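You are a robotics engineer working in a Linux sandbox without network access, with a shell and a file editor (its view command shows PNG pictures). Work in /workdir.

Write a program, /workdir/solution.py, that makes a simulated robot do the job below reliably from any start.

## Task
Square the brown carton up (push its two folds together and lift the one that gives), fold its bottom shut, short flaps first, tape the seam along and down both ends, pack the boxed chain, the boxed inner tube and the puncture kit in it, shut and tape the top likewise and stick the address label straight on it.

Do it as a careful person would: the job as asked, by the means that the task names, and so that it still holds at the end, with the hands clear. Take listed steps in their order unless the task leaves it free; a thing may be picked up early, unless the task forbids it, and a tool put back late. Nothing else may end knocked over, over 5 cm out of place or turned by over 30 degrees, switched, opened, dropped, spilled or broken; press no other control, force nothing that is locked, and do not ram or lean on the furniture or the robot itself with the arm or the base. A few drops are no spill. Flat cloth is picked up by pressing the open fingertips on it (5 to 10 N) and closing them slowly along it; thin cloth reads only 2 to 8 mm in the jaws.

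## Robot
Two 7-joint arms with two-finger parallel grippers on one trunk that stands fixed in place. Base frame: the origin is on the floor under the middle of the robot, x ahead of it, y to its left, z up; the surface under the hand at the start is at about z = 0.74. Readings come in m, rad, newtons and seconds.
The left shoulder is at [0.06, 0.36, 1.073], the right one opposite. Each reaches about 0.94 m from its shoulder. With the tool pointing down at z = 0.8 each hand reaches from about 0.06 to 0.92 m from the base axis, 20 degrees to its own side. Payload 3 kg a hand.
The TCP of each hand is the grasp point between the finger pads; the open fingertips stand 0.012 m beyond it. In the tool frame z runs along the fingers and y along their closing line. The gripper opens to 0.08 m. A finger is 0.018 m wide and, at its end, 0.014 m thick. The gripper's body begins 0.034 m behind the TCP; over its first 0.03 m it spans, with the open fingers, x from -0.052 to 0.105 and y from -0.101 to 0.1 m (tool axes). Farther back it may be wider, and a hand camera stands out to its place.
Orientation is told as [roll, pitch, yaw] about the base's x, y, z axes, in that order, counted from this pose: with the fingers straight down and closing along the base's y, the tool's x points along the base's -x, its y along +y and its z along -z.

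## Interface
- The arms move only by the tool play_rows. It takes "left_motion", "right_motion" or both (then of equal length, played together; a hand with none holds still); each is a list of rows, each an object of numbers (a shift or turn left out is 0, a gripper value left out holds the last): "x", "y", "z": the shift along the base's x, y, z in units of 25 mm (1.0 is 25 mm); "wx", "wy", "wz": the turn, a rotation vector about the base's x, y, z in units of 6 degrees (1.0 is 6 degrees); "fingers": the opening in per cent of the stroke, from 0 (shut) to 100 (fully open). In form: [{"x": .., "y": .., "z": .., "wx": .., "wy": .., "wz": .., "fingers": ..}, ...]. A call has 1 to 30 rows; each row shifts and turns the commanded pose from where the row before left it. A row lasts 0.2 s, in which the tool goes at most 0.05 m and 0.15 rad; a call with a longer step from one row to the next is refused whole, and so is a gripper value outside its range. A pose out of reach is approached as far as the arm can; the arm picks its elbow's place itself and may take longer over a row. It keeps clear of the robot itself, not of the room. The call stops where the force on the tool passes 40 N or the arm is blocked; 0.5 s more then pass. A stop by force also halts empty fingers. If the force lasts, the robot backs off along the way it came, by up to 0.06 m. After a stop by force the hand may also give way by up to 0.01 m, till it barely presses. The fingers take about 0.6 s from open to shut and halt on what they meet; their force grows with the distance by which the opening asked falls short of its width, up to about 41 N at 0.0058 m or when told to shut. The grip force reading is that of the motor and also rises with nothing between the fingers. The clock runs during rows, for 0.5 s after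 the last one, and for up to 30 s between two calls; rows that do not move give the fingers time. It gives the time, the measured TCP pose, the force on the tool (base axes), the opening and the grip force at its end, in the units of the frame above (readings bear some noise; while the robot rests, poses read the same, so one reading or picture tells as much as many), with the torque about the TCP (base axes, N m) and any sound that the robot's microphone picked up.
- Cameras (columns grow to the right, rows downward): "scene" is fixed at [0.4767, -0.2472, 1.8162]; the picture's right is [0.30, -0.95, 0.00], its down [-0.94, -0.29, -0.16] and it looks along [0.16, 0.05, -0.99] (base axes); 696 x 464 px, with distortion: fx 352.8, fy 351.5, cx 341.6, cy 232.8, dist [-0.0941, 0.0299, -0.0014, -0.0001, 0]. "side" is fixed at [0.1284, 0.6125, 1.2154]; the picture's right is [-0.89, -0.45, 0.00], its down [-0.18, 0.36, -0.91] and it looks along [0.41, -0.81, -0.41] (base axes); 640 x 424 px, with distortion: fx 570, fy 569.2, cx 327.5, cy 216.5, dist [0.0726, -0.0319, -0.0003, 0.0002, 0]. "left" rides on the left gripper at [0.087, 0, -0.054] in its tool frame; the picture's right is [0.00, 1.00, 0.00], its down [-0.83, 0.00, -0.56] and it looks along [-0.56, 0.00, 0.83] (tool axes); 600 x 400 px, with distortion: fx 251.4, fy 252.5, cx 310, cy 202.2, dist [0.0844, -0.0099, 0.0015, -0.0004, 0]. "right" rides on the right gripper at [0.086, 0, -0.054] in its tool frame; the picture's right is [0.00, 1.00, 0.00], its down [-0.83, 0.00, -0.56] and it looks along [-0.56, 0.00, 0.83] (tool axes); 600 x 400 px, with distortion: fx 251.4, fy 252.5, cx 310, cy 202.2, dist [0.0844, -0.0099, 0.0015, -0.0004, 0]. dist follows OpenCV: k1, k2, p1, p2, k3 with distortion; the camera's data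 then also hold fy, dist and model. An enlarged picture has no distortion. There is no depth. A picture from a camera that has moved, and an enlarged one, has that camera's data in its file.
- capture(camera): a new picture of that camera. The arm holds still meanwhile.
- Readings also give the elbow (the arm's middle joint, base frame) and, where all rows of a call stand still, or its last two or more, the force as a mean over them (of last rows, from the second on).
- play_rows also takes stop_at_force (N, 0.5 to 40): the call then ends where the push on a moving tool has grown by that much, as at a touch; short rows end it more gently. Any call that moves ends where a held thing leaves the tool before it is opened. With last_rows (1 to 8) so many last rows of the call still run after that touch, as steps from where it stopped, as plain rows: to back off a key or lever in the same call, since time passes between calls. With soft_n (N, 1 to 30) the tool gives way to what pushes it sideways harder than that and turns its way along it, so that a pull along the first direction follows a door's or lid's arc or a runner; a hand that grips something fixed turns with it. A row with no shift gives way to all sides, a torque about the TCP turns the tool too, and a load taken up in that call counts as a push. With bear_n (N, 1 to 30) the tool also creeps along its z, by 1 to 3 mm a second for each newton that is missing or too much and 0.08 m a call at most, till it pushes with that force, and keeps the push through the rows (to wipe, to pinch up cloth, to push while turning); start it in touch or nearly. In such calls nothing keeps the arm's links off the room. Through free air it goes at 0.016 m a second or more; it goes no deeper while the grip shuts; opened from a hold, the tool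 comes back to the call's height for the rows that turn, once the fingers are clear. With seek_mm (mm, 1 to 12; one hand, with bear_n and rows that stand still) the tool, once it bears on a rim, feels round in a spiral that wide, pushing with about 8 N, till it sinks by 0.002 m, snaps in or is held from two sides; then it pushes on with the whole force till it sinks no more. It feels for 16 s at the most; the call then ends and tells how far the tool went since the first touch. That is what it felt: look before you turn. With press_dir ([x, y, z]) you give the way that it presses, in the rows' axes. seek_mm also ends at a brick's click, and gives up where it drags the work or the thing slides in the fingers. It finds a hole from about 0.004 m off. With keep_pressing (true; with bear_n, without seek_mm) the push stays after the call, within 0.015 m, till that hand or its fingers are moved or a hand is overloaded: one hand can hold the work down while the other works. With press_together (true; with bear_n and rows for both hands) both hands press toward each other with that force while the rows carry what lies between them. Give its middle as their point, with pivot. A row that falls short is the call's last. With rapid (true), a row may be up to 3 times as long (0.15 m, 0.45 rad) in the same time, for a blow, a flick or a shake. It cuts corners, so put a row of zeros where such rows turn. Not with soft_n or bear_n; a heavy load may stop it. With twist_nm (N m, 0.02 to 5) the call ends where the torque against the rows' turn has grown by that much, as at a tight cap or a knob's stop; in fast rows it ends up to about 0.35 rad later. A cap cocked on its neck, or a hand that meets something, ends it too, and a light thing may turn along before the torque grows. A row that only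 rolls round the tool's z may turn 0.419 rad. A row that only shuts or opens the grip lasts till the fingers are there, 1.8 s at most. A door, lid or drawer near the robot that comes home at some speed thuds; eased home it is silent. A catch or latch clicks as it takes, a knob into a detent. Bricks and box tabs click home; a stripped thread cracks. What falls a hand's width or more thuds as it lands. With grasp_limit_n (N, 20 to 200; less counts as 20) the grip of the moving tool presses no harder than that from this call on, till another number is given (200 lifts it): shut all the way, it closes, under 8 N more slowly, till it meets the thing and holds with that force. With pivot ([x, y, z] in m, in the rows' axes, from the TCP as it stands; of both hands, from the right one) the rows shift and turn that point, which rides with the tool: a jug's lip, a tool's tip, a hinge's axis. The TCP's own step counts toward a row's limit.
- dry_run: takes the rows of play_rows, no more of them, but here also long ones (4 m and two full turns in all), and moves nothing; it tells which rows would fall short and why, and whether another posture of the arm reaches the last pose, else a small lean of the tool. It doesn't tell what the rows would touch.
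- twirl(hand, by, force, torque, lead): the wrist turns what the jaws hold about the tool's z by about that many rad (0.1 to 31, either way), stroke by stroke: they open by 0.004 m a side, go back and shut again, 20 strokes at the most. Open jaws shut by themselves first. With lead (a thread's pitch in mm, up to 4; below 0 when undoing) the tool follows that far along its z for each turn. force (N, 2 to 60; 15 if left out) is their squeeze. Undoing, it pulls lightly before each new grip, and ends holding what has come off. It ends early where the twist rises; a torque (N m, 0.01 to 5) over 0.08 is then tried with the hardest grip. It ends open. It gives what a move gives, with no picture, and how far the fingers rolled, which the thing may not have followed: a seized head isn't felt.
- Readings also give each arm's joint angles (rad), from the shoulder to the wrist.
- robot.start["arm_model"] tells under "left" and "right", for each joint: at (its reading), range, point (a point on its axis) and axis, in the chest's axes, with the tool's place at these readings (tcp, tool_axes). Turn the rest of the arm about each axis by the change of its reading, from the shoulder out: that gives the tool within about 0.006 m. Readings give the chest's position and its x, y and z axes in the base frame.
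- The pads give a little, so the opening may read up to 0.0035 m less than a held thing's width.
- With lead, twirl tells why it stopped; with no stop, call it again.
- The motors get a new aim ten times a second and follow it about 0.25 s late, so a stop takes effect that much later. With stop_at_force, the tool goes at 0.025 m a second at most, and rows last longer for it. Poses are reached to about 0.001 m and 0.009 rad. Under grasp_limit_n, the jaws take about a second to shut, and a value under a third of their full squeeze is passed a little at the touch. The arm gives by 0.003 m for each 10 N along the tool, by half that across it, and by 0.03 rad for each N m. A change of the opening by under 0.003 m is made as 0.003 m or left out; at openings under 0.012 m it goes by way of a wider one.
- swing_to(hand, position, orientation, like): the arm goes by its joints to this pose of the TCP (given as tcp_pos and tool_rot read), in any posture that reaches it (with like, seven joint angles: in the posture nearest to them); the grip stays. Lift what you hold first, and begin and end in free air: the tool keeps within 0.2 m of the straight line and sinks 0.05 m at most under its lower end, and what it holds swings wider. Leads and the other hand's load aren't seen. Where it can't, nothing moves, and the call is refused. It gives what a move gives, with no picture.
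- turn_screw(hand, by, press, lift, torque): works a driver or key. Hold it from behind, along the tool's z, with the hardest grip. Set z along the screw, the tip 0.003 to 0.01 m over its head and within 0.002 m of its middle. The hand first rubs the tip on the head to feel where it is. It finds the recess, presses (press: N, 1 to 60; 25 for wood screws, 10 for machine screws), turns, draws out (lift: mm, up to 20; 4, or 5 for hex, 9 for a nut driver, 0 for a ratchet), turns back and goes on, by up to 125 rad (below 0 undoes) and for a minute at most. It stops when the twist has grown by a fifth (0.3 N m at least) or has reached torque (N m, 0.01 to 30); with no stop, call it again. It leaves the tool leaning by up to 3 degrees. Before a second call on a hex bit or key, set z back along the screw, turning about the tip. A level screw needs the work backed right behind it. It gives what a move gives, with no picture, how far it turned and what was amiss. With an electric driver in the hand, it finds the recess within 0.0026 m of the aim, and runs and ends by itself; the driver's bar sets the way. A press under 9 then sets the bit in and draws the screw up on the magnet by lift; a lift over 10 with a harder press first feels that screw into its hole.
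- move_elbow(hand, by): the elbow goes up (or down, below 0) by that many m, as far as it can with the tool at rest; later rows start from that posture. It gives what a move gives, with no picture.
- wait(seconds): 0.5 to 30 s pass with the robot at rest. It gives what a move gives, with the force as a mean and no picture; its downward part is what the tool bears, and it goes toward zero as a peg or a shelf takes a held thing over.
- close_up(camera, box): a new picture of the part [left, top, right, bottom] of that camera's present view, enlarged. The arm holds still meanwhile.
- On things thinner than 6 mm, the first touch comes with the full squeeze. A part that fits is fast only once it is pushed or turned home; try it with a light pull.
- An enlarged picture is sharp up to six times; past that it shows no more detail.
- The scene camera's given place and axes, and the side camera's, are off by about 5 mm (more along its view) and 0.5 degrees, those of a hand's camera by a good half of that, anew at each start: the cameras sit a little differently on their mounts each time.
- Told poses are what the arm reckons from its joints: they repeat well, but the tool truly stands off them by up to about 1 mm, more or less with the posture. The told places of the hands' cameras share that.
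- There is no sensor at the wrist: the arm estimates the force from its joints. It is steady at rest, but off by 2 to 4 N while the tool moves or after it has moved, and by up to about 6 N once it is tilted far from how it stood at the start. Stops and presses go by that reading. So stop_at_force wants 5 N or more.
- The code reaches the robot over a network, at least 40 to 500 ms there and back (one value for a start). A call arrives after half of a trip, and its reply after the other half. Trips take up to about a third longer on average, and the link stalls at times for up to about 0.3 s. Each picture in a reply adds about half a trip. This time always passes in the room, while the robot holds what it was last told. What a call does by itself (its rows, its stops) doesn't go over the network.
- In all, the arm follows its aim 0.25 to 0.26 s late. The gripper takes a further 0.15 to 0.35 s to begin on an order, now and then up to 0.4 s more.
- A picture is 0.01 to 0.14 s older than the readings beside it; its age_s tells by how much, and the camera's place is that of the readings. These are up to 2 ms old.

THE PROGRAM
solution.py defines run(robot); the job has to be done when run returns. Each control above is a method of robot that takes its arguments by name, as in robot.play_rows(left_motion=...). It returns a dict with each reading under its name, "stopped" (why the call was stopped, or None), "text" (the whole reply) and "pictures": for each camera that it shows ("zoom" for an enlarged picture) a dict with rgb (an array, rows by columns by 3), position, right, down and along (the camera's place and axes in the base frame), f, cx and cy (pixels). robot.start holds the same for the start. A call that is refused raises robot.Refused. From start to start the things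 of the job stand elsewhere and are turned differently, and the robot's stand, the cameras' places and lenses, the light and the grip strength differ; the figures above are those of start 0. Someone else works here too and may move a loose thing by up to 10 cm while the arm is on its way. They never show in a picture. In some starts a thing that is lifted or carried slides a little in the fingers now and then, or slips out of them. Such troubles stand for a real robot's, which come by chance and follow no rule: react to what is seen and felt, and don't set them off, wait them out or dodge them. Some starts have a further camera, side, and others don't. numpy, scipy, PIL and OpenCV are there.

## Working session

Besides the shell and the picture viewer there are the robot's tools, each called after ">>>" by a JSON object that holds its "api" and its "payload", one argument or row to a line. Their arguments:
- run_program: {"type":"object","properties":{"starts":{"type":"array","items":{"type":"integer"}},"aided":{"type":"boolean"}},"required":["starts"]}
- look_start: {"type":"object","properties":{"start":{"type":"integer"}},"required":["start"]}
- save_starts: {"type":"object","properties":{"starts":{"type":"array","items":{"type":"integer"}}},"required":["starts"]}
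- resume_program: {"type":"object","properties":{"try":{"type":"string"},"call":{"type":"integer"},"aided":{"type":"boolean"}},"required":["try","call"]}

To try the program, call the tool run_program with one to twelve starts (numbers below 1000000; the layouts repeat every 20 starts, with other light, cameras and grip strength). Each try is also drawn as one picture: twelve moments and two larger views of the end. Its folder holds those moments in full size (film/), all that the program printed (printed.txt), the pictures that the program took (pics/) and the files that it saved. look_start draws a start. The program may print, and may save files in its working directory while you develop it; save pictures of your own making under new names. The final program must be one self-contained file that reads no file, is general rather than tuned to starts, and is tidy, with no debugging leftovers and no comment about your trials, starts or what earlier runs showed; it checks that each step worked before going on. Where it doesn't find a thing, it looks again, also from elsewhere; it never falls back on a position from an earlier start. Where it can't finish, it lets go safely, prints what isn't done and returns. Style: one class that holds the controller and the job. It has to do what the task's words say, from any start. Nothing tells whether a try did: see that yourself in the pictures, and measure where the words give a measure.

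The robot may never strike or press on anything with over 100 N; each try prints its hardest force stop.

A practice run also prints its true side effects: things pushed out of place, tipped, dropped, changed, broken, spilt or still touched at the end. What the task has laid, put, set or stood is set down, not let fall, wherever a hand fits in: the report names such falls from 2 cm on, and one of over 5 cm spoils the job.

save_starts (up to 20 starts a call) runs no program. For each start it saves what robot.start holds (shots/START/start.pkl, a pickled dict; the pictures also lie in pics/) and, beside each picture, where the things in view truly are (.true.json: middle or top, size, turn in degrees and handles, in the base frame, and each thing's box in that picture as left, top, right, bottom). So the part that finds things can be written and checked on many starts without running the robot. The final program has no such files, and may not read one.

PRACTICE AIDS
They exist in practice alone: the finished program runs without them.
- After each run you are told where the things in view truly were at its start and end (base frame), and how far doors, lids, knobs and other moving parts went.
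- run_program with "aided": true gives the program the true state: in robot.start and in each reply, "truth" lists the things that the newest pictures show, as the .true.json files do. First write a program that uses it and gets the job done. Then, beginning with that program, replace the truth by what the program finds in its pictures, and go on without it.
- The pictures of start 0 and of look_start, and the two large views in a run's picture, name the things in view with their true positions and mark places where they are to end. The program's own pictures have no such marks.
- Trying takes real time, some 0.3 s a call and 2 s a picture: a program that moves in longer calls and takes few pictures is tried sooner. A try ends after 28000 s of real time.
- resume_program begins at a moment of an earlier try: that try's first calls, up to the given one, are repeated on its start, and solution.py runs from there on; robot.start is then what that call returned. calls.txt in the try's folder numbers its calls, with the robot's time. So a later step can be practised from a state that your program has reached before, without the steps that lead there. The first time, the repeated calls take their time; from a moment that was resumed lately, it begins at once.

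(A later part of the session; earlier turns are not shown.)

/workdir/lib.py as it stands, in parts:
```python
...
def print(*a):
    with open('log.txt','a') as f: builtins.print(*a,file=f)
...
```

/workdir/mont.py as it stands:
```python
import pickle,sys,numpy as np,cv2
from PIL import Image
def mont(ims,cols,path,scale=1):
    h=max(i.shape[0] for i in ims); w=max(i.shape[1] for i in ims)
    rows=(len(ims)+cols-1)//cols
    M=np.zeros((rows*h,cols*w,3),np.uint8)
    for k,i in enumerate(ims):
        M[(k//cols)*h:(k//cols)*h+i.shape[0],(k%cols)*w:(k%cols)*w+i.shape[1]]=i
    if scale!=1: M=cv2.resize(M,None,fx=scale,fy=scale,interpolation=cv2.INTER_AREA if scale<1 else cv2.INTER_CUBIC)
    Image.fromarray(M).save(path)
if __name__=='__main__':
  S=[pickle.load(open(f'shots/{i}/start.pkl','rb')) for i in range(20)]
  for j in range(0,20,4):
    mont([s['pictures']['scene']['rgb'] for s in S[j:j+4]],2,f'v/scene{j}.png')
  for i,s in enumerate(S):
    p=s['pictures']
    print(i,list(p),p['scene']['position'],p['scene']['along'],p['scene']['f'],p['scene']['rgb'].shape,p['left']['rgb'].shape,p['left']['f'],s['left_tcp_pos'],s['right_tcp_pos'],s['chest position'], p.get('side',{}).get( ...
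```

>>> {"api": "run_program", "payload": {
  "starts": [100,102,103,104,105,108,109,111,115,117]
}}

```text
start 100: the program ran to its end; ended at 962 s after 360 calls; force stops 0; side effects: none; picture: runs/075_start100/film.png
truly, at the start (base frame, m): brown carton middle [0.511, -0.184, 0.742], turned -100.0 degrees; boxed chain middle [0.505, 0.109, 0.757], turned -4.0 degrees; brown carton inside top [0.472, -0.177, 0.819], turned -100.0 degrees; boxed inner tube middle [0.51, 0.189, 0.766], turned -4.0 degrees; puncture kit middle [0.499, 0.03, 0.756], turned -4.0 degrees; address label middle [0.719, -0.411, 0.815], turned -76.0 degrees; brown carton back top flap middle [0.567, -0.346, 0.751], turned to 0.0 degrees (shut 90.0, open 0.0); brown carton back wall middle [0.484, -0.331, 0.751], turned to 178.0 degrees (shut 90.0, open 0.0); brown carton back bottom flap middle [0.402, -0.316, 0.751], turned to 0.0 degrees (shut 90.0, open 0.0); brown carton right bottom flap middle [0.399, -0.352, 0.744], turned to -0.0 degrees (shut 90.0, open 0.0); brown carton front top flap middle [0.594, -0.199, 0.742], turned to 0.0 degrees (shut 90.0, open 0.0); folded orange t-shirt middle [0.76, 0.207, 0.771], turned -89.0 degrees; label feeder middle [0.744, -0.405, 0.777], turned -76.0 degrees; brown carton left top flap middle [0.596, -0.164, 0.749], turned to 0.0 degrees (shut 90.0, open 0.0); brown carton left wall middle [0.517, -0.149, 0.749], turned to 2.0 degrees (shut 90.0, open 0.0); folded orange t-shirt middle [0.768, 0.212, 0.75], turned -91.0 degrees
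truly, at the end (base frame, m): brown carton middle [0.651, -0.151, 0.787], turned -22.0 degrees; boxed chain middle [0.566, -0.2, 0.76], turned 67.0 degrees; brown carton inside top [0.622, -0.223, 0.748], turned -22.0 degrees; boxed inner tube middle [0.628, -0.226, 0.766], turned -112.0 degrees; puncture kit middle [0.629, -0.225, 0.8], turned 67.0 degrees; address label middle [0.605, -0.253, 0.835], turned -113.0 degrees; red tape gun middle [0.462, -0.564, 0.769], turned -88.0 degrees
truly, parts that move: brown carton back top flap turns from 90 (shut) to 0 (open) degrees: 0 at the start, -129.5 to 90.3 on the way, 90.2 at the end; brown carton back wall turns from 90 (shut) to 0 (open) degrees: 178 at the start, 45 to 178 on the way, 91.7 at the end; brown carton back bottom flap turns from 90 (shut) to 0 (open) degrees: 0 at the start, -1.9 to 90.3 on the way, 90 at the end; brown carton right bottom flap turns from 90 (shut) to 0 (open) degrees: -0 at the start, -0 to 151 on the way, 89.7 at the end; brown carton front top flap turns from 90 (shut) to 0 (open) degrees: 0 at the start, -133.3 to 90.3 on the way, 90.3 at the end; brown carton left top flap turns from 90 (shut) to 0 (open) degrees: 0 at the start, 0 to 127.1 on the way, 90 at the end; brown carton left wall turns from 90 (shut) to 0 (open) degrees: 2 at the start, 2 to 135 on the way, 88.3 at the end; brown carton right top flap turns from 90 (shut) to 0 (open) degrees: -0 at the start, -0.2 to 133.4 on the way, 90 at the end
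The carton is packed, taped and labelled.

start 102: the program ran to its end; ended at 872 s after 347 calls; force stops 0; side effects: none; picture: runs/075_start102/film.png
truly, at the start (base frame, m): brown carton middle [0.522, -0.075, 0.742], turned -94.0 degrees; boxed chain middle [0.548, 0.21, 0.757], turned 1.0 degrees; brown carton inside top [0.482, -0.073, 0.818], turned -94.0 degrees; boxed inner tube middle [0.546, 0.29, 0.766], turned 1.0 degrees; puncture kit middle [0.55, 0.13, 0.756], turned 1.0 degrees; address label middle [0.744, -0.349, 0.815], turned -66.0 degrees; order tray middle [0.548, 0.21, 0.747], turned -89.0 degrees; brown carton back wall middle [0.511, -0.225, 0.751], turned to 178.0 degrees (shut 90.0, open 0.0); brown carton right wall middle [0.508, -0.26, 0.744], turned to 2.0 degrees (shut 90.0, open 0.0); brown carton back top flap middle [0.594, -0.231, 0.751], turned to 0.0 degrees (shut 90.0, open 0.0); brown carton right top flap middle [0.588, -0.266, 0.744], turned to -0.0 degrees (shut 90.0, open 0.0); brown carton back bottom flap middle [0.427, -0.219, 0.751], turned to 0.0 degrees (shut 90.0, open 0.0); brown carton right bottom flap middle [0.429, -0.254, 0.744], turned to -0.0 degrees (shut 90.0, open 0.0); brown carton left bottom flap middle [0.444, -0.035, 0.748], turned to 0.0 degrees (shut 90.0, open 0.0); brown carton front top flap middle [0.605, -0.081, 0.742], turned to 0.0 degrees (shut 90.0, open 0.0); brown carton left wall middle [0.524, -0.04, 0.748], turned to 2.0 degrees (shut 90.0, open 0.0)
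truly, at the end (base frame, m): brown carton middle [0.647, -0.1, 0.787], turned -14.0 degrees; boxed chain middle [0.567, -0.16, 0.76], turned -105.0 degrees; brown carton inside top [0.628, -0.175, 0.748], turned -14.0 degrees; boxed inner tube middle [0.633, -0.176, 0.766], turned -105.0 degrees; puncture kit middle [0.631, -0.174, 0.8], turned 74.0 degrees; address label middle [0.625, -0.211, 0.835], turned -104.0 degrees; red tape gun middle [0.539, -0.529, 0.769], turned -72.0 degrees; order tray middle [0.548, 0.21, 0.747], turned -89.0 degrees
truly, parts that move: brown carton back wall turns from 90 (shut) to 0 (open) degrees: 178 at the start, 45 to 178 on the way, 91.3 at the end; brown carton right wall turns from 90 (shut) to 0 (open) degrees: 2 at the start, 2 to 135 on the way, 88.7 at the end; brown carton back top flap turns from 90 (shut) to 0 (open) degrees: 0 at the start, -131.3 to 90.3 on the way, 90.2 at the end; brown carton right top flap turns from 90 (shut) to 0 (open) degrees: -0 at the start, -0.1 to 131.6 on the way, 90 at the end; brown carton back bottom flap turns from 90 (shut) to 0 (open) degrees: 0 at the start, -1.9 to 90.3 on the way, 90 at the end; brown carton right bottom flap turns from 90 (shut) to 0 (open) degrees: -0 at the start, -0 to 151 on the way, 89.7 at the end; brown carton left bottom flap turns from 90 (shut) to 0 (open) degrees: 0 at the start, 0 to 147.9 on the way, 89.7 at the end; brown carton front top flap turns from 90 (shut) to 0 (open) degrees: 0 at the start, -131.9 to 90.3 on the way, 90.3 at the end
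The carton is packed, taped and labelled.

start 103: the program ran to its end; ended at 941 s after 397 calls; force stops 0; side effects: none; picture: runs/075_start103/film.png
truly, at the start (base frame, m): brown carton middle [0.578, -0.07, 0.742], turned -63.0 degrees; boxed chain middle [0.609, 0.219, 0.757], turned -3.0 degrees; brown carton inside top [0.543, -0.088, 0.819], turned -63.0 degrees; boxed inner tube middle [0.614, 0.299, 0.766], turned -3.0 degrees; puncture kit middle [0.604, 0.14, 0.756], turned -3.0 degrees; address label middle [0.807, -0.313, 0.815], turned -96.0 degrees; brown carton back bottom flap middle [0.573, -0.242, 0.751], turned to 0.3 degrees (shut 90.0, open 0.0); brown carton back wall middle [0.647, -0.203, 0.751], turned to 178.0 degrees (shut 90.0, open 0.0); brown carton front bottom flap middle [0.504, -0.108, 0.742], turned to 0.0 degrees (shut 90.0, open 0.0); brown carton left bottom flap middle [0.491, -0.075, 0.749], turned to 0.0 degrees (shut 90.0, open 0.0); order tray middle [0.609, 0.219, 0.747], turned -93.0 degrees; brown carton left wall middle [0.562, -0.039, 0.749], turned to 2.0 degrees (shut 90.0, open 0.0); brown carton back top flap middle [0.721, -0.164, 0.751], turned to 0.0 degrees (shut 90.0, open 0.0); red tape gun middle [0.61, -0.499, 0.769], turned -91.0 degrees; brown carton front top flap middle [0.653, -0.031, 0.742], turned to 0.0 degrees (shut 90.0, open 0.0); brown carton left top flap middle [0.633, -0.002, 0.749], turned to 0.0 degrees (shut 90.0, open 0.0)
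truly, at the end (base frame, m): brown carton middle [0.608, -0.063, 0.787], turned -14.0 degrees; boxed chain middle [0.527, -0.124, 0.76], turned -105.0 degrees; brown carton inside top [0.59, -0.138, 0.748], turned -14.0 degrees; boxed inner tube middle [0.592, -0.138, 0.766], turned -104.0 degrees; puncture kit middle [0.591, -0.138, 0.8], turned -104.0 degrees; address label middle [0.582, -0.174, 0.835], turned -104.0 degrees; red tape gun middle [0.609, -0.508, 0.769], turned -92.0 degrees; order tray middle [0.609, 0.219, 0.747], turned -93.0 degrees
truly, parts that move: brown carton back bottom flap turns from 90 (shut) to 0 (open) degrees: 0.3 at the start, -1.9 to 90.3 on the way, 90 at the end; brown carton back wall turns from 90 (shut) to 0 (open) degrees: 178 at the start, 45 to 178 on the way, 91.7 at the end; brown carton front bottom flap turns from 90 (shut) to 0 (open) degrees: 0 at the start, 0 to 90.3 on the way, 90 at the end; brown carton left bottom flap turns from 90 (shut) to 0 (open) degrees: 0 at the start, 0 to 149.1 on the way, 89.7 at the end; brown carton left wall turns from 90 (shut) to 0 (open) degrees: 2 at the start, 2 to 135 on the way, 88.3 at the end; brown carton back top flap turns from 90 (shut) to 0 (open) degrees: 0 at the start, -132 to 90.3 on the way, 90.2 at the end; brown carton front top flap turns from 90 (shut) to 0 (open) degrees: 0 at the start, -131 to 90.3 on the way, 90.3 at the end; brown carton left top flap turns from 90 (shut) to 0 (open) degrees: 0 at the start, 0 to 129.5 on the way, 90 at the end
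The carton is packed, taped and labelled.

start 104: the program ran to its end; ended at 883 s after 361 calls; force stops 0; side effects: none; picture: runs/075_start104/film.png
truly, at the start (base frame, m): brown carton middle [0.554, -0.121, 0.742], turned -102.0 degrees; boxed chain middle [0.528, 0.162, 0.757], turned -2.0 degrees; brown carton inside top [0.515, -0.113, 0.819], turned -102.0 degrees; boxed inner tube middle [0.53, 0.242, 0.766], turned -2.0 degrees; puncture kit middle [0.525, 0.082, 0.756], turned -2.0 degrees; address label middle [0.757, -0.345, 0.815], turned -91.0 degrees; brown carton back wall middle [0.522, -0.267, 0.751], turned to 178.0 degrees (shut 90.0, open 0.0); brown carton back top flap middle [0.603, -0.285, 0.751], turned to 0.0 degrees (shut 90.0, open 0.0); brown carton back bottom flap middle [0.44, -0.249, 0.751], turned to 0.0 degrees (shut 90.0, open 0.0); brown carton front top flap middle [0.636, -0.139, 0.742], turned to 0.0 degrees (shut 90.0, open 0.0); brown carton left wall middle [0.561, -0.087, 0.749], turned to 2.0 degrees (shut 90.0, open 0.0); brown carton left top flap middle [0.639, -0.104, 0.749], turned to 0.0 degrees (shut 90.0, open 0.0); brown carton front bottom flap middle [0.472, -0.103, 0.742], turned to 0.0 degrees (shut 90.0, open 0.0); brown carton left bottom flap middle [0.483, -0.069, 0.749], turned to 0.0 degrees (shut 90.0, open 0.0); order tray middle [0.528, 0.162, 0.747], turned -92.0 degrees; label feeder middle [0.783, -0.346, 0.777], turned -91.0 degrees
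truly, at the end (base frame, m): brown carton middle [0.687, -0.086, 0.787], turned -21.0 degrees; boxed chain middle [0.604, -0.135, 0.76], turned 68.0 degrees; brown carton inside top [0.66, -0.158, 0.748], turned -21.0 degrees; boxed inner tube middle [0.667, -0.16, 0.766], turned -111.0 degrees; puncture kit middle [0.662, -0.158, 0.8], turned 69.0 degrees; address label middle [0.654, -0.197, 0.835], turned -110.0 degrees; red tape gun middle [0.558, -0.537, 0.769], turned -85.0 degrees; order tray middle [0.528, 0.162, 0.747], turned -92.0 degrees
truly, parts that move: brown carton back wall turns from 90 (shut) to 0 (open) degrees: 178 at the start, 45 to 178 on the way, 91.7 at the end; brown carton back top flap turns from 90 (shut) to 0 (open) degrees: 0 at the start, -129.1 to 90.3 on the way, 90.2 at the end; brown carton back bottom flap turns from 90 (shut) to 0 (open) degrees: 0 at the start, -1.9 to 90.3 on the way, 90 at the end; brown carton front top flap turns from 90 (shut) to 0 (open) degrees: 0 at the start, -133.8 to 90.3 on the way, 90.3 at the end; brown carton left wall turns from 90 (shut) to 0 (open) degrees: 2 at the start, 2 to 135 on the way, 88.3 at the end; brown carton left top flap turns from 90 (shut) to 0 (open) degrees: 0 at the start, -0.6 to 127.3 on the way, 90 at the end; brown carton front bottom flap turns from 90 (shut) to 0 (open) degrees: 0 at the start, 0 to 90.3 on the way, 90 at the end; brown carton left bottom flap turns from 90 (shut) to 0 (open) degrees: 0 at the start, 0 to 149.6 on the way, 89.7 at the end
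The carton is packed, taped and labelled.

start 105: the program ran to its end; ended at 1072 s after 425 calls; force stops 1, the hardest at 40 N; side effects: none; picture: runs/075_start105/film.png
truly, at the start (base frame, m): brown carton middle [0.452, -0.154, 0.742], turned -108.0 degrees; boxed chain middle [0.447, 0.174, 0.757], turned 6.0 degrees; brown carton inside top [0.414, -0.142, 0.818], turned -108.0 degrees; boxed inner tube middle [0.439, 0.253, 0.766], turned 6.0 degrees; puncture kit middle [0.455, 0.094, 0.756], turned 6.0 degrees; address label middle [0.68, -0.368, 0.815], turned -79.0 degrees; label feeder middle [0.705, -0.363, 0.777], turned -79.0 degrees; order tray middle [0.447, 0.174, 0.747], turned -84.0 degrees; brown carton back top flap middle [0.486, -0.323, 0.751], turned to 0.0 degrees (shut 90.0, open 0.0); folded orange t-shirt middle [0.71, 0.257, 0.771], turned -89.0 degrees; brown carton front top flap middle [0.532, -0.18, 0.742], turned to 0.0 degrees (shut 90.0, open 0.0); brown carton right top flap middle [0.472, -0.355, 0.744], turned to -0.0 degrees (shut 90.0, open 0.0); brown carton left top flap middle [0.539, -0.145, 0.748], turned to 0.0 degrees (shut 90.0, open 0.0); folded orange t-shirt middle [0.718, 0.262, 0.75], turned -91.0 degrees; brown carton back wall middle [0.406, -0.297, 0.751], turned to 178.0 degrees (shut 90.0, open 0.0); brown carton right wall middle [0.395, -0.331, 0.744], turned to 2.0 degrees (shut 90.0, open 0.0)
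truly, at the end (base frame, m): brown carton middle [0.632, -0.084, 0.787], turned -29.0 degrees; boxed chain middle [0.54, -0.122, 0.76], turned -119.0 degrees; brown carton inside top [0.596, -0.152, 0.748], turned -29.0 degrees; boxed inner tube middle [0.598, -0.154, 0.766], turned -119.0 degrees; puncture kit middle [0.599, -0.152, 0.8], turned -119.0 degrees; address label middle [0.574, -0.182, 0.835], turned -118.0 degrees; red tape gun middle [0.407, -0.565, 0.769], turned -87.0 degrees; order tray middle [0.447, 0.174, 0.747], turned -84.0 degrees
truly, parts that move: brown carton back top flap turns from 90 (shut) to 0 (open) degrees: 0 at the start, -131.9 to 90.3 on the way, 90.2 at the end; brown carton front top flap turns from 90 (shut) to 0 (open) degrees: 0 at the start, -132.4 to 90.3 on the way, 90.3 at the end; brown carton right top flap turns from 90 (shut) to 0 (open) degrees: -0 at the start, -0 to 130.1 on the way, 90 at the end; brown carton left top flap turns from 90 (shut) to 0 (open) degrees: 0 at the start, -0.2 to 130.8 on the way, 90 at the end; brown carton back wall turns from 90 (shut) to 0 (open) degrees: 178 at the start, 45 to 178 on the way, 91.7 at the end; brown carton right wall turns from 90 (shut) to 0 (open) degrees: 2 at the start, 2 to 135 on the way, 88.3 at the end; brown carton right bottom flap turns from 90 (shut) to 0 (open) degrees: -0 at the start, -0 to 152.1 on the way, 89.7 at the end; brown carton back bottom flap turns from 90 (shut) to 0 (open) degrees: 0 at the start, -1.9 to 90.4 on the way, 90 at the end
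The carton is packed, taped and labelled.

start 108: the program ran to its end; ended at 885 s after 352 calls; force stops 0; side effects: none; picture: runs/075_start108/film.png
truly, at the start (base frame, m): brown carton middle [0.529, -0.005, 0.742], turned -89.0 degrees; boxed chain middle [0.534, 0.283, 0.757], turned -4.0 degrees; brown carton inside top [0.489, -0.006, 0.818], turned -89.0 degrees; boxed inner tube middle [0.539, 0.362, 0.766], turned -4.0 degrees; puncture kit middle [0.529, 0.203, 0.756], turned -4.0 degrees; address label middle [0.744, -0.236, 0.815], turned -99.0 degrees; brown carton back top flap middle [0.615, -0.153, 0.751], turned to 0.0 degrees (shut 90.0, open 0.0); brown carton right top flap middle [0.612, -0.189, 0.744], turned to -0.0 degrees (shut 90.0, open 0.0); brown carton back wall middle [0.532, -0.155, 0.751], turned to 178.0 degrees (shut 90.0, open 0.0); label feeder middle [0.77, -0.24, 0.777], turned -99.0 degrees; brown carton right wall middle [0.532, -0.19, 0.744], turned to 2.0 degrees (shut 90.0, open 0.0); order tray middle [0.534, 0.283, 0.747], turned -94.0 degrees; brown carton back bottom flap middle [0.448, -0.157, 0.751], turned to 0.0 degrees (shut 90.0, open 0.0); brown carton front top flap middle [0.613, -0.003, 0.742], turned to 0.0 degrees (shut 90.0, open 0.0); brown carton right bottom flap middle [0.452, -0.192, 0.744], turned to -0.0 degrees (shut 90.0, open 0.0); brown carton left top flap middle [0.608, 0.032, 0.748], turned to 0.0 degrees (shut 90.0, open 0.0)
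truly, at the end (base frame, m): brown carton middle [0.68, 0.047, 0.787], turned -25.0 degrees; boxed chain middle [0.589, 0.005, 0.76], turned -116.0 degrees; brown carton inside top [0.648, -0.022, 0.748], turned -25.0 degrees; boxed inner tube middle [0.649, -0.024, 0.766], turned -116.0 degrees; puncture kit middle [0.653, -0.024, 0.8], turned -116.0 degrees; address label middle [0.639, -0.058, 0.835], turned -116.0 degrees; red tape gun middle [0.504, -0.47, 0.769], turned -94.0 degrees; order tray middle [0.534, 0.283, 0.747], turned -94.0 degrees
truly, parts that move: brown carton back top flap turns from 90 (shut) to 0 (open) degrees: 0 at the start, -130.4 to 90.3 on the way, 90.2 at the end; brown carton right top flap turns from 90 (shut) to 0 (open) degrees: -0 at the start, -0.2 to 134 on the way, 90 at the end; brown carton back wall turns from 90 (shut) to 0 (open) degrees: 178 at the start, 45 to 178 on the way, 91.7 at the end; brown carton right wall turns from 90 (shut) to 0 (open) degrees: 2 at the start, 2 to 135 on the way, 88.3 at the end; brown carton back bottom flap turns from 90 (shut) to 0 (open) degrees: 0 at the start, -1.9 to 90.3 on the way, 90 at the end; brown carton front top flap turns from 90 (shut) to 0 (open) degrees: 0 at the start, -131.1 to 90.3 on the way, 90.3 at the end; brown carton right bottom flap turns from 90 (shut) to 0 (open) degrees: -0 at the start, -0 to 149.7 on the way, 89.7 at the end; brown carton left top flap turns from 90 (shut) to 0 (open) degrees: 0 at the start, -0.3 to 128.2 on the way, 90 at the end
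The carton is packed, taped and labelled.

start 109: the program ran to its end; ended at 1006 s after 380 calls; force stops 0; side effects: none; picture: runs/075_start109/film.png
truly, at the start (base frame, m): brown carton middle [0.471, -0.064, 0.742], turned -90.0 degrees; boxed chain middle [0.463, 0.204, 0.757], turned 2.0 degrees; brown carton inside top [0.431, -0.064, 0.818], turned -90.0 degrees; boxed inner tube middle [0.461, 0.284, 0.766], turned 2.0 degrees; puncture kit middle [0.466, 0.124, 0.756], turned 2.0 degrees; address label middle [0.669, -0.331, 0.815], turned -116.0 degrees; folded orange t-shirt middle [0.71, 0.307, 0.771], turned -89.0 degrees; folded orange t-shirt middle [0.718, 0.312, 0.75], turned -91.0 degrees; brown carton back wall middle [0.47, -0.214, 0.751], turned to 178.0 degrees (shut 90.0, open 0.0); brown carton back top flap middle [0.554, -0.214, 0.751], turned to 0.0 degrees (shut 90.0, open 0.0); order tray middle [0.463, 0.204, 0.747], turned -88.0 degrees; brown carton right wall middle [0.47, -0.249, 0.744], turned to 2.0 degrees (shut 90.0, open 0.0); brown carton right top flap middle [0.55, -0.249, 0.744], turned to -0.0 degrees (shut 90.0, open 0.0); brown carton back bottom flap middle [0.386, -0.213, 0.751], turned to 0.0 degrees (shut 90.0, open 0.0); brown carton right bottom flap middle [0.39, -0.248, 0.744], turned to -0.0 degrees (shut 90.0, open 0.0); brown carton front top flap middle [0.555, -0.064, 0.742], turned to 0.0 degrees (shut 90.0, open 0.0)
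truly, at the end (base frame, m): brown carton middle [0.631, -0.05, 0.787], turned -25.0 degrees; boxed chain middle [0.543, -0.097, 0.76], turned -115.0 degrees; brown carton inside top [0.599, -0.12, 0.748], turned -25.0 degrees; boxed inner tube middle [0.599, -0.12, 0.766], turned -115.0 degrees; puncture kit middle [0.605, -0.121, 0.8], turned -116.0 degrees; address label middle [0.592, -0.155, 0.835], turned -116.0 degrees; red tape gun middle [0.405, -0.516, 0.769], turned -98.0 degrees; order tray middle [0.463, 0.204, 0.747], turned -88.0 degrees
truly, parts that move: brown carton back wall turns from 90 (shut) to 0 (open) degrees: 178 at the start, 45 to 178 on the way, 91.7 at the end; brown carton back top flap turns from 90 (shut) to 0 (open) degrees: 0 at the start, -132.5 to 90.3 on the way, 90.2 at the end; brown carton right wall turns from 90 (shut) to 0 (open) degrees: 2 at the start, 2 to 135 on the way, 88.3 at the end; brown carton right top flap turns from 90 (shut) to 0 (open) degrees: -0 at the start, -0.4 to 133 on the way, 89.9 at the end; brown carton back bottom flap turns from 90 (shut) to 0 (open) degrees: 0 at the start, -1.9 to 90.3 on the way, 90 at the end; brown carton right bottom flap turns from 90 (shut) to 0 (open) degrees: -0 at the start, -0 to 150.1 on the way, 89.7 at the end; brown carton front top flap turns from 90 (shut) to 0 (open) degrees: 0 at the start, -131.4 to 90.2 on the way, 90.2 at the end; brown carton left top flap turns from 90 (shut) to 0 (open) degrees: 0 at the start, 0 to 126.7 on the way, 89.9 at the end
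The carton is packed, taped and labelled.

start 111: the program ran to its end; ended at 1103 s after 368 calls; force stops 0; side effects: none; picture: runs/075_start111/film.png
truly, at the start (base frame, m): brown carton middle [0.583, -0.038, 0.742], turned -109.0 degrees; boxed chain middle [0.551, 0.284, 0.757], turned 5.0 degrees; brown carton inside top [0.545, -0.025, 0.818], turned -109.0 degrees; boxed inner tube middle [0.544, 0.363, 0.766], turned 5.0 degrees; puncture kit middle [0.558, 0.204, 0.756], turned 5.0 degrees; address label middle [0.775, -0.292, 0.815], turned -81.0 degrees; brown carton back wall middle [0.535, -0.18, 0.751], turned to 178.0 degrees (shut 90.0, open 0.0); brown carton back bottom flap middle [0.455, -0.153, 0.751], turned to 0.0 degrees (shut 90.0, open 0.0); brown carton back top flap middle [0.614, -0.207, 0.751], turned to 0.0 degrees (shut 90.0, open 0.0); brown carton right bottom flap middle [0.448, -0.188, 0.744], turned to -0.0 degrees (shut 90.0, open 0.0); brown carton front bottom flap middle [0.503, -0.011, 0.742], turned to 0.0 degrees (shut 90.0, open 0.0); brown carton left wall middle [0.594, -0.005, 0.748], turned to 2.0 degrees (shut 90.0, open 0.0); brown carton front top flap middle [0.662, -0.065, 0.742], turned to 0.0 degrees (shut 90.0, open 0.0); brown carton left bottom flap middle [0.518, 0.021, 0.748], turned to 0.0 degrees (shut 90.0, open 0.0); brown carton left top flap middle [0.67, -0.03, 0.748], turned to 0.0 degrees (shut 90.0, open 0.0); order tray middle [0.551, 0.284, 0.747], turned -85.0 degrees
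truly, at the end (base frame, m): brown carton middle [0.632, -0.026, 0.787], turned -10.0 degrees; boxed chain middle [0.554, -0.089, 0.76], turned -101.0 degrees; brown carton inside top [0.619, -0.102, 0.748], turned -10.0 degrees; boxed inner tube middle [0.62, -0.101, 0.766], turned -101.0 degrees; puncture kit middle [0.619, -0.1, 0.8], turned -101.0 degrees; address label middle [0.619, -0.137, 0.835], turned -99.0 degrees; red tape gun middle [0.531, -0.478, 0.769], turned -90.0 degrees; order tray middle [0.551, 0.284, 0.747], turned -85.0 degrees
truly, parts that move: brown carton back wall turns from 90 (shut) to 0 (open) degrees: 178 at the start, 45 to 178 on the way, 91.3 at the end; brown carton back bottom flap turns from 90 (shut) to 0 (open) degrees: 0 at the start, -1.9 to 90.3 on the way, 90 at the end; brown carton back top flap turns from 90 (shut) to 0 (open) degrees: 0 at the start, -132.4 to 90.3 on the way, 89.9 at the end; brown carton right bottom flap turns from 90 (shut) to 0 (open) degrees: -0 at the start, -0 to 149.5 on the way, 89.7 at the end; brown carton front bottom flap turns from 90 (shut) to 0 (open) degrees: 0 at the start, 0 to 90.3 on the way, 90 at the end; brown carton left wall turns from 90 (shut) to 0 (open) degrees: 2 at the start, 2 to 135 on the way, 88.7 at the end; brown carton front top flap turns from 90 (shut) to 0 (open) degrees: 0 at the start, -130.8 to 90.3 on the way, 90.3 at the end; brown carton left bottom flap turns from 90 (shut) to 0 (open) degrees: 0 at the start, 0 to 150.7 on the way, 89.7 at the end
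The carton is packed, taped and labelled.

start 115: the program ran to its end; ended at 1130 s after 398 calls; force stops 0; side effects: none; picture: runs/075_start115/film.png
truly, at the start (base frame, m): brown carton middle [0.56, -0.155, 0.742], turned -90.0 degrees; boxed chain middle [0.555, 0.12, 0.757], turned 0.0 degrees; brown carton inside top [0.52, -0.155, 0.818], turned -90.0 degrees; boxed inner tube middle [0.555, 0.2, 0.766], turned 0.0 degrees; puncture kit middle [0.555, 0.04, 0.756], turned 0.0 degrees; address label middle [0.754, -0.43, 0.815], turned -90.0 degrees; brown carton back bottom flap middle [0.476, -0.305, 0.751], turned to 0.0 degrees (shut 90.0, open 0.0); brown carton back wall middle [0.56, -0.305, 0.751], turned to 178.0 degrees (shut 90.0, open 0.0); brown carton right bottom flap middle [0.48, -0.34, 0.744], turned to -0.0 degrees (shut 90.0, open 0.0); brown carton front bottom flap middle [0.476, -0.155, 0.742], turned to 0.0 degrees (shut 90.0, open 0.0); order tray middle [0.555, 0.12, 0.747], turned -90.0 degrees; brown carton left bottom flap middle [0.48, -0.12, 0.748], turned to 0.0 degrees (shut 90.0, open 0.0); folded orange t-shirt middle [0.81, 0.207, 0.771], turned -89.0 degrees; brown carton left wall middle [0.56, -0.12, 0.748], turned to 2.0 degrees (shut 90.0, open 0.0); brown carton back top flap middle [0.644, -0.305, 0.751], turned to 0.0 degrees (shut 90.0, open 0.0); folded orange t-shirt middle [0.818, 0.212, 0.75], turned -91.0 degrees
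truly, at the end (base frame, m): brown carton middle [0.683, -0.176, 0.787], turned -19.0 degrees; boxed chain middle [0.6, -0.229, 0.76], turned 69.0 degrees; brown carton inside top [0.658, -0.248, 0.748], turned -19.0 degrees; boxed inner tube middle [0.661, -0.25, 0.766], turned -113.0 degrees; puncture kit middle [0.662, -0.248, 0.8], turned 70.0 degrees; address label middle [0.645, -0.279, 0.835], turned -108.0 degrees; red tape gun middle [0.535, -0.607, 0.769], turned -91.0 degrees
truly, parts that move: brown carton back bottom flap turns from 90 (shut) to 0 (open) degrees: 0 at the start, -1.9 to 90.4 on the way, 90 at the end; brown carton back wall turns from 90 (shut) to 0 (open) degrees: 178 at the start, 45 to 178 on the way, 91.4 at the end; brown carton right bottom flap turns from 90 (shut) to 0 (open) degrees: -0 at the start, -0 to 152.8 on the way, 89.7 at the end; brown carton front bottom flap turns from 90 (shut) to 0 (open) degrees: 0 at the start, 0 to 90.3 on the way, 90 at the end; brown carton left bottom flap turns from 90 (shut) to 0 (open) degrees: 0 at the start, 0 to 149.7 on the way, 89.7 at the end; brown carton left wall turns from 90 (shut) to 0 (open) degrees: 2 at the start, 2 to 135 on the way, 88.6 at the end; brown carton back top flap turns from 90 (shut) to 0 (open) degrees: 0 at the start, -131.3 to 90.3 on the way, 90.1 at the end; brown carton front top flap turns from 90 (shut) to 0 (open) degrees: 0 at the start, -131 to 90.2 on the way, 90.1 at the end
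The carton is packed, taped and labelled.

start 117: the program ran to its end; ended at 889 s after 376 calls; force stops 0; side effects: none; picture: runs/075_start117/film.png
truly, at the start (base frame, m): brown carton middle [0.673, -0.154, 0.742], turned -85.0 degrees; boxed chain middle [0.64, 0.183, 0.757], turned 1.0 degrees; brown carton inside top [0.633, -0.158, 0.818], turned -85.0 degrees; boxed inner tube middle [0.638, 0.263, 0.766], turned 1.0 degrees; puncture kit middle [0.642, 0.103, 0.756], turned 1.0 degrees; address label middle [0.84, -0.352, 0.815], turned -84.0 degrees; order tray middle [0.64, 0.183, 0.747], turned -89.0 degrees; brown carton back bottom flap middle [0.602, -0.311, 0.751], turned to 0.0 degrees (shut 90.0, open 0.0); brown carton right bottom flap middle [0.609, -0.345, 0.744], turned to -0.0 degrees (shut 90.0, open 0.0); brown carton back wall middle [0.686, -0.303, 0.751], turned to 178.0 degrees (shut 90.0, open 0.0); brown carton right wall middle [0.689, -0.339, 0.744], turned to 2.0 degrees (shut 90.0, open 0.0); brown carton front bottom flap middle [0.589, -0.162, 0.742], turned to 0.0 degrees (shut 90.0, open 0.0); folded orange t-shirt middle [0.91, 0.258, 0.771], turned -89.0 degrees; brown carton back top flap middle [0.769, -0.296, 0.751], turned to 0.0 degrees (shut 90.0, open 0.0); brown carton right top flap middle [0.769, -0.331, 0.744], turned to -0.0 degrees (shut 90.0, open 0.0); brown carton left bottom flap middle [0.59, -0.126, 0.748], turned to 0.0 degrees (shut 90.0, open 0.0)
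truly, at the end (base frame, m): brown carton middle [0.644, -0.133, 0.787], turned -16.0 degrees; boxed chain middle [0.564, -0.189, 0.76], turned -106.0 degrees; brown carton inside top [0.623, -0.207, 0.748], turned -16.0 degrees; boxed inner tube middle [0.625, -0.208, 0.766], turned -105.0 degrees; puncture kit middle [0.624, -0.207, 0.8], turned -105.0 degrees; address label middle [0.617, -0.244, 0.835], turned -106.0 degrees; red tape gun middle [0.63, -0.583, 0.769], turned -87.0 degrees
truly, parts that move: brown carton back bottom flap turns from 90 (shut) to 0 (open) degrees: 0 at the start, -1.9 to 90.3 on the way, 90 at the end; brown carton right bottom flap turns from 90 (shut) to 0 (open) degrees: -0 at the start, -0.1 to 149.6 on the way, 89.7 at the end; brown carton back wall turns from 90 (shut) to 0 (open) degrees: 178 at the start, 45 to 178 on the way, 91.2 at the end; brown carton right wall turns from 90 (shut) to 0 (open) degrees: 2 at the start, 2 to 135 on the way, 88.8 at the end; brown carton front bottom flap turns from 90 (shut) to 0 (open) degrees: 0 at the start, 0 to 90.3 on the way, 90 at the end; brown carton back top flap turns from 90 (shut) to 0 (open) degrees: 0 at the start, -130.2 to 90.2 on the way, 90.1 at the end; brown carton right top flap turns from 90 (shut) to 0 (open) degrees: -0 at the start, -0.5 to 130.2 on the way, 90 at the end; brown carton left bottom flap turns from 90 (shut) to 0 (open) degrees: 0 at the start, 0 to 147.9 on the way, 89.7 at the end
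The carton is packed, taped and labelled.
```

```bash
cd /workdir; ls runs/075_start105 runs/075_start105/film; ls runs/075_start105/pics | wc -l; grep -n -i "stop\|refus\|block" runs/075_start*/calls.txt | grep -v "as much as was asked" | cut -c1-260 | head -40; head -5 runs/075_start105/calls.txt | cut -c1-300; cat m.py
```

```text
runs/075_start105:
calls.txt
film
film.png
pics
printed.txt
solution.py

runs/075_start105/film:
00_0s.png
01_54s.png
02_100s.png
03_131s.png
04_175s.png
05_230s.png
06_326s.png
07_423s.png
08_530s.png
09_676s.png
10_936s.png
11_1072s.png
182
1 2.8 s play_rows
2 4.7 s play_rows
3 4.9 s capture
4 5.3 s capture
5 8.7 s play_rows
import sys,numpy as np
from PIL import Image
from mont import mont
# usage: m.py out cols scale files...
out,cols,scale=sys.argv[1],int(sys.argv[2]),float(sys.argv[3])
mont([np.array(Image.open(f).convert('RGB')) for f in sys.argv[4:]],cols,out,scale)
```

View /workdir/runs/075_start105/film.png

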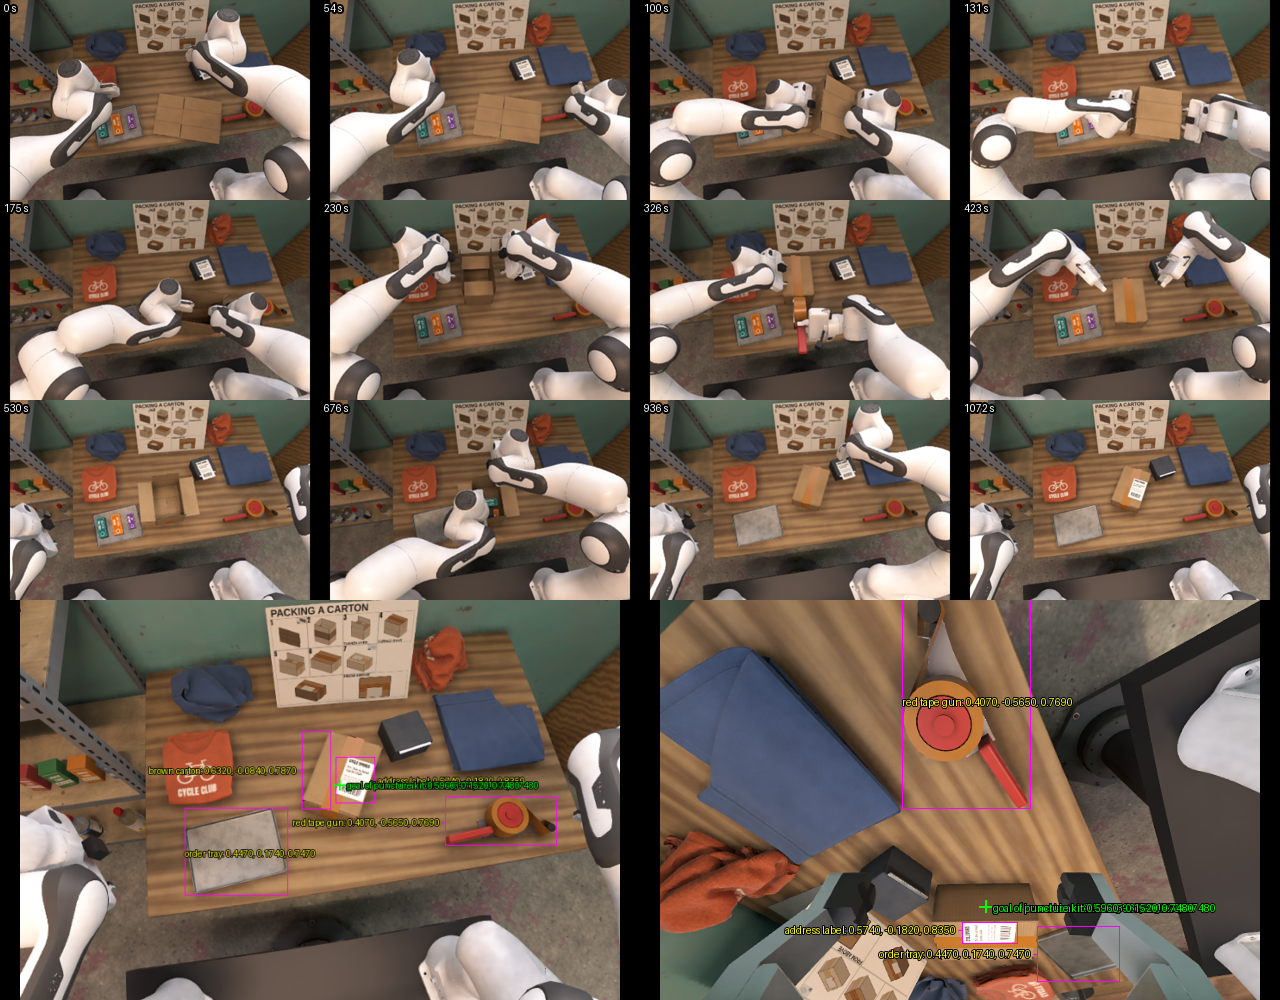

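```bash
cd /workdir; python3 - <<'EOF'
import re
for s in (105,109):
    L=[l.split() for l in open(f'runs/075_start{s}/calls.txt')]
    out=[];prev=None
    for l in L:
        k={'play_rows':'.','capture':'c','wait':'W','swing_to':'S','move_elbow':'E'}.get(l[3],l[3])
        if int(l[0])%20==1: out.append(f'\n{l[0]:>3} t{float(l[1]):5.0f} ')
        out.append(k)
    print(s,''.join(out))
EOF
ls runs/075_start105/pics | head -5; cat runs/075_start105/printed.txt
```

```text
105 
  1 t    3 ..cc..cc..cc..cc...c
 21 t   58 .c.........cc..cc...
 41 t  100 ..W...cc..S........c
 61 t  148 c...W...cc..........
 81 t  225 cc....W...cc......c.
101 t  276 c......Ec....c......
121 t  326 ................S.cc
141 t  373 ..cc...c.........cc.
161 t  425 ........S.cc........
181 t  477 .cc...W...cc...c.c..
201 t  530 ....cc..cc....c...c.
221 t  567 c..................c
241 t  606 c...c.c...........cc
261 t  676 ..........cc...c.c..
281 t  711 .........cc...W...cc
301 t  765 .......W...cc......c
321 t  823 .c.....Ec....c......
341 t  872 ................S.cc
361 t  919 ..cc...c..cS........
381 t  965 .S..cc.....cc..cc..c
401 t 1004 S.........S..cc.....
421 t 1064 .cc..
109 
  1 t    3 ..cc..cc..cc..cc..cc
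 21 t   55 ......cc..cc.....W..
 41 t  104 .cc..S........cc...W
 61 t  165 ...cc..........cc...
 81 t  227 .W...cc......c.c....
101 t  283 .Ec....c............
121 t  336 ..........cc..cc...c
141 t  385 .........cc.........
161 t  433 cc...W...cc..S..c.c.
181 t  489 .................cc.
201 t  534 ..c.c...........cc..
221 t  603 ........cc...c.c....
241 t  641 ....cc..cc....c...c.
261 t  682 c...........cc...W..
281 t  738 .cc.......W...cc....
301 t  804 ..c.c.....c....c....
321 t  848 ..................S.
341 t  901 cc..cc...c..cS......
361 t  951 ...S..S.cc......cc..
000_left.json
000_left.png
000_right.json
000_right.png
000_scene.json
The carton is packed, taped and labelled.
```

```bash
cd /workdir; sed -n 362,425p runs/075_start105/calls.txt | awk '{printf "%s:%s:%s  ", $1,$2,$4} NR%6==0{print ""}'; ls runs/075_start105/pics/*.png | tail -32 | xargs -n1 basename | tr '\n' ' '
```

```text
362:920.6:play_rows  363:920.8:capture  364:921.1:capture  365:928.0:play_rows  366:928.9:play_rows  367:930.0:play_rows  
368:930.3:capture  369:935.7:play_rows  370:937.6:play_rows  371:937.8:capture  372:941.8:swing_to  373:943.9:play_rows  
374:946.4:play_rows  375:947.8:play_rows  376:952.1:play_rows  377:954.6:play_rows  378:959.5:play_rows  379:960.8:play_rows  
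380:963.1:play_rows  381:965.0:play_rows  382:967.5:swing_to  383:971.6:play_rows  384:973.5:play_rows  385:973.7:capture  
386:974.0:capture  387:977.4:play_rows  388:980.4:play_rows  389:981.5:play_rows  390:985.2:play_rows  391:987.0:play_rows  
392:987.2:capture  393:987.5:capture  394:990.5:play_rows  395:991.6:play_rows  396:991.9:capture  397:992.2:capture  
398:998.3:play_rows  399:999.4:play_rows  400:999.6:capture  401:1003.7:swing_to  402:1005.9:play_rows  403:1008.4:play_rows  
404:1010.1:play_rows  405:1014.4:play_rows  406:1017.0:play_rows  407:1021.9:play_rows  408:1023.6:play_rows  409:1025.9:play_rows  
410:1028.0:play_rows  411:1030.5:swing_to  412:1034.5:play_rows  413:1036.4:play_rows  414:1036.6:capture  415:1037.0:capture  
416:1046.1:play_rows  417:1047.2:play_rows  418:1053.9:play_rows  419:1055.6:play_rows  420:1061.8:play_rows  421:1063.7:play_rows  
422:1063.8:capture  423:1064.1:capture  424:1070.2:play_rows  425:1072.0:play_rows  299_right.png 311_left.png 312_right.png 316_left.png 318_left.png 331_left.png 332_right.png 341_left.png 342_right.png 355_left.png 356_right.png 363_right.png 365_right.png 373_right.png 378_right.png 404_left.png 405_right.png 408_left.png 409_right.png 413_right.png 417_right.png 431_left.png 432_right.png 439_left.png 440_right.png 443_left.png 444_right.png 447_right.png 461_left.png 462_right.png 470_left.png 471_right.png 
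```

```bash
cd /workdir; P=runs/075_start105/pics; python3 m.py v/a.png 3 0.8 $P/417_right.png $P/431_left.png $P/432_right.png $P/447_right.png $P/461_left.png $P/462_right.png
```

```text
(no output)
```

View /workdir/v/a.png

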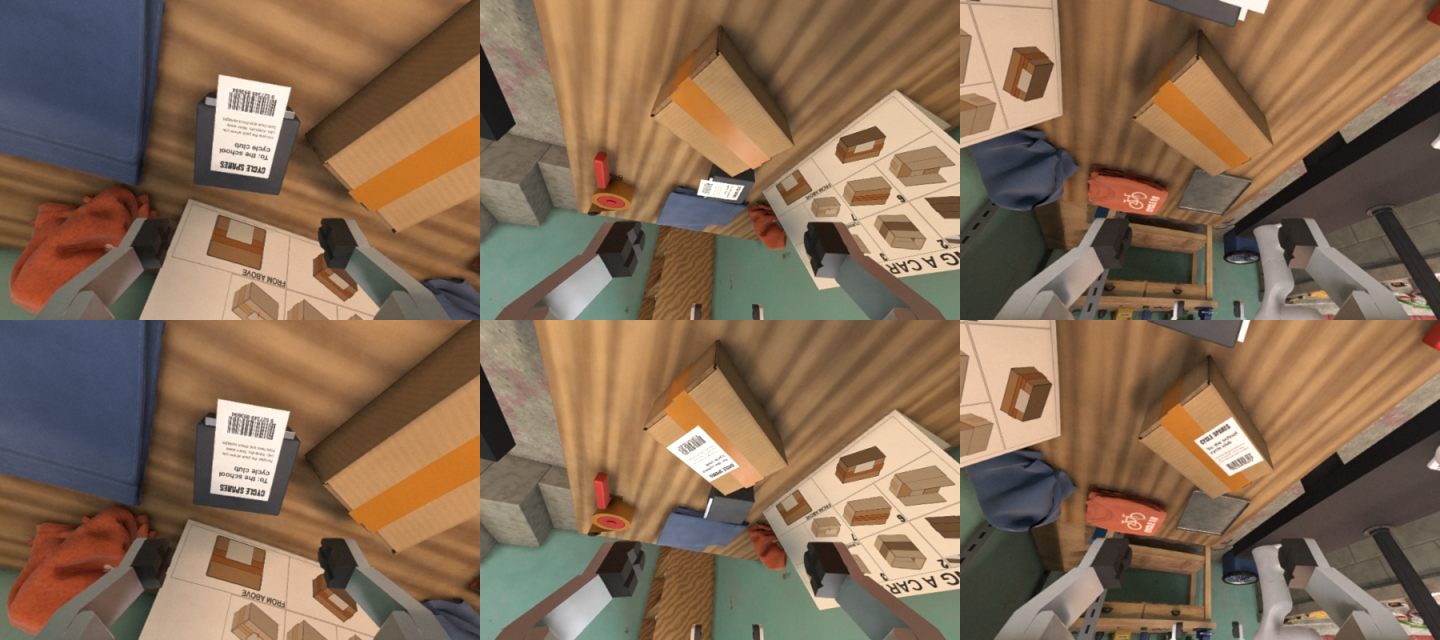

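```bash
cd /workdir; sed -n 190,282p runs/075_start105/calls.txt | awk '{printf "%s:%s:%s  ", $1,$2,substr($4,1,1)} NR%10==0{print ""}'; echo; ls runs/075_start105/pics/*.png | xargs -n1 basename | tr '\n' ' ' | fold -w 200
```

```text
190:506.6:p  191:506.8:c  192:507.1:c  193:516.0:p  194:517.2:p  195:518.1:p  196:518.3:c  197:521.0:p  198:521.1:c  199:524.4:p  
200:525.8:p  201:529.5:p  202:530.6:p  203:533.6:p  204:534.7:p  205:534.9:c  206:535.2:c  207:543.6:p  208:544.7:p  209:544.9:c  
210:545.1:c  211:552.5:p  212:554.4:p  213:557.3:p  214:558.5:p  215:558.7:c  216:562.1:p  217:563.2:p  218:564.1:p  219:564.3:c  
220:567.0:p  221:567.1:c  222:570.2:p  223:572.5:p  224:574.1:p  225:579.0:p  226:580.8:p  227:582.4:p  228:584.1:p  229:585.6:p  
230:587.1:p  231:590.0:p  232:591.8:p  233:593.8:p  234:595.5:p  235:597.2:p  236:598.8:p  237:600.4:p  238:603.9:p  239:605.0:p  
240:605.2:c  241:605.5:c  242:612.3:p  243:613.4:p  244:614.3:p  245:614.4:c  246:617.1:p  247:617.3:c  248:620.4:p  249:623.0:p  
250:624.5:p  251:629.2:p  252:630.9:p  253:632.4:p  254:634.2:p  255:636.0:p  256:637.5:p  257:641.6:p  258:643.4:p  259:643.6:c  
260:643.9:c  261:676.0:p  262:677.0:p  263:679.5:p  264:681.3:p  265:682.2:p  266:685.3:p  267:686.5:p  268:688.2:p  269:690.9:p  
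270:692.0:p  271:692.3:c  272:692.6:c  273:698.9:p  274:700.0:p  275:701.0:p  276:701.1:c  277:703.8:p  278:704.0:c  279:707.1:p  
280:709.6:p  281:711.1:p  282:716.1:p  
000_left.png 000_right.png 000_scene.png 000_side.png 003_left.png 004_right.png 008_left.png 009_right.png 013_left.png 014_right.png 018_left.png 019_right.png 024_right.png 026_right.png 039_left.p
ng 040_right.png 044_left.png 045_right.png 059_left.png 060_right.png 076_left.png 077_right.png 087_left.png 088_right.png 102_left.png 103_right.png 114_left.png 115_right.png 123_right.png 126_rig
ht.png 135_right.png 140_right.png 169_left.png 170_right.png 173_left.png 174_right.png 178_right.png 189_left.png 190_right.png 204_left.png 205_right.png 216_left.png 217_right.png 226_left.png 227
_right.png 231_left.png 233_left.png 241_left.png 242_right.png 245_left.png 246_right.png 252_left.png 256_left.png 258_left.png 278_left.png 279_right.png 283_left.png 285_left.png 298_left.png 299_
right.png 311_left.png 312_right.png 316_left.png 318_left.png 331_left.png 332_right.png 341_left.png 342_right.png 355_left.png 356_right.png 363_right.png 365_right.png 373_right.png 378_right.png 
404_left.png 405_right.png 408_left.png 409_right.png 413_right.png 417_right.png 431_left.png 432_right.png 439_left.png 440_right.png 443_left.png 444_right.png 447_right.png 461_left.png 462_right.
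png 470_left.png 471_right.png 
```

```bash
cd /workdir; P=runs/075_start105/pics; python3 m.py v/a.png 2 1.0 $P/231_left.png $P/233_left.png $P/256_left.png $P/258_left.png; cp solution.py /tmp/final_075.py; cat > solution.py <<'EOF'
def run(robot):
    print(robot.start["text"][:900])
    for t in robot.start.get("truth") or []:
        if "carton" not in t["name"]: print(t["name"], t.get("centre"), t.get("yaw"), t.get("tilt"))
    for c in ("left", "side"):
        r = robot.capture(camera=c)
        for t in r.get("truth") or []:
            if "boxed" in t["name"] or "kit" in t["name"]: print(t["name"], t.get("centre"), t.get("yaw"), t.get("tilt"))
EOF
```

```text
(no output)
```

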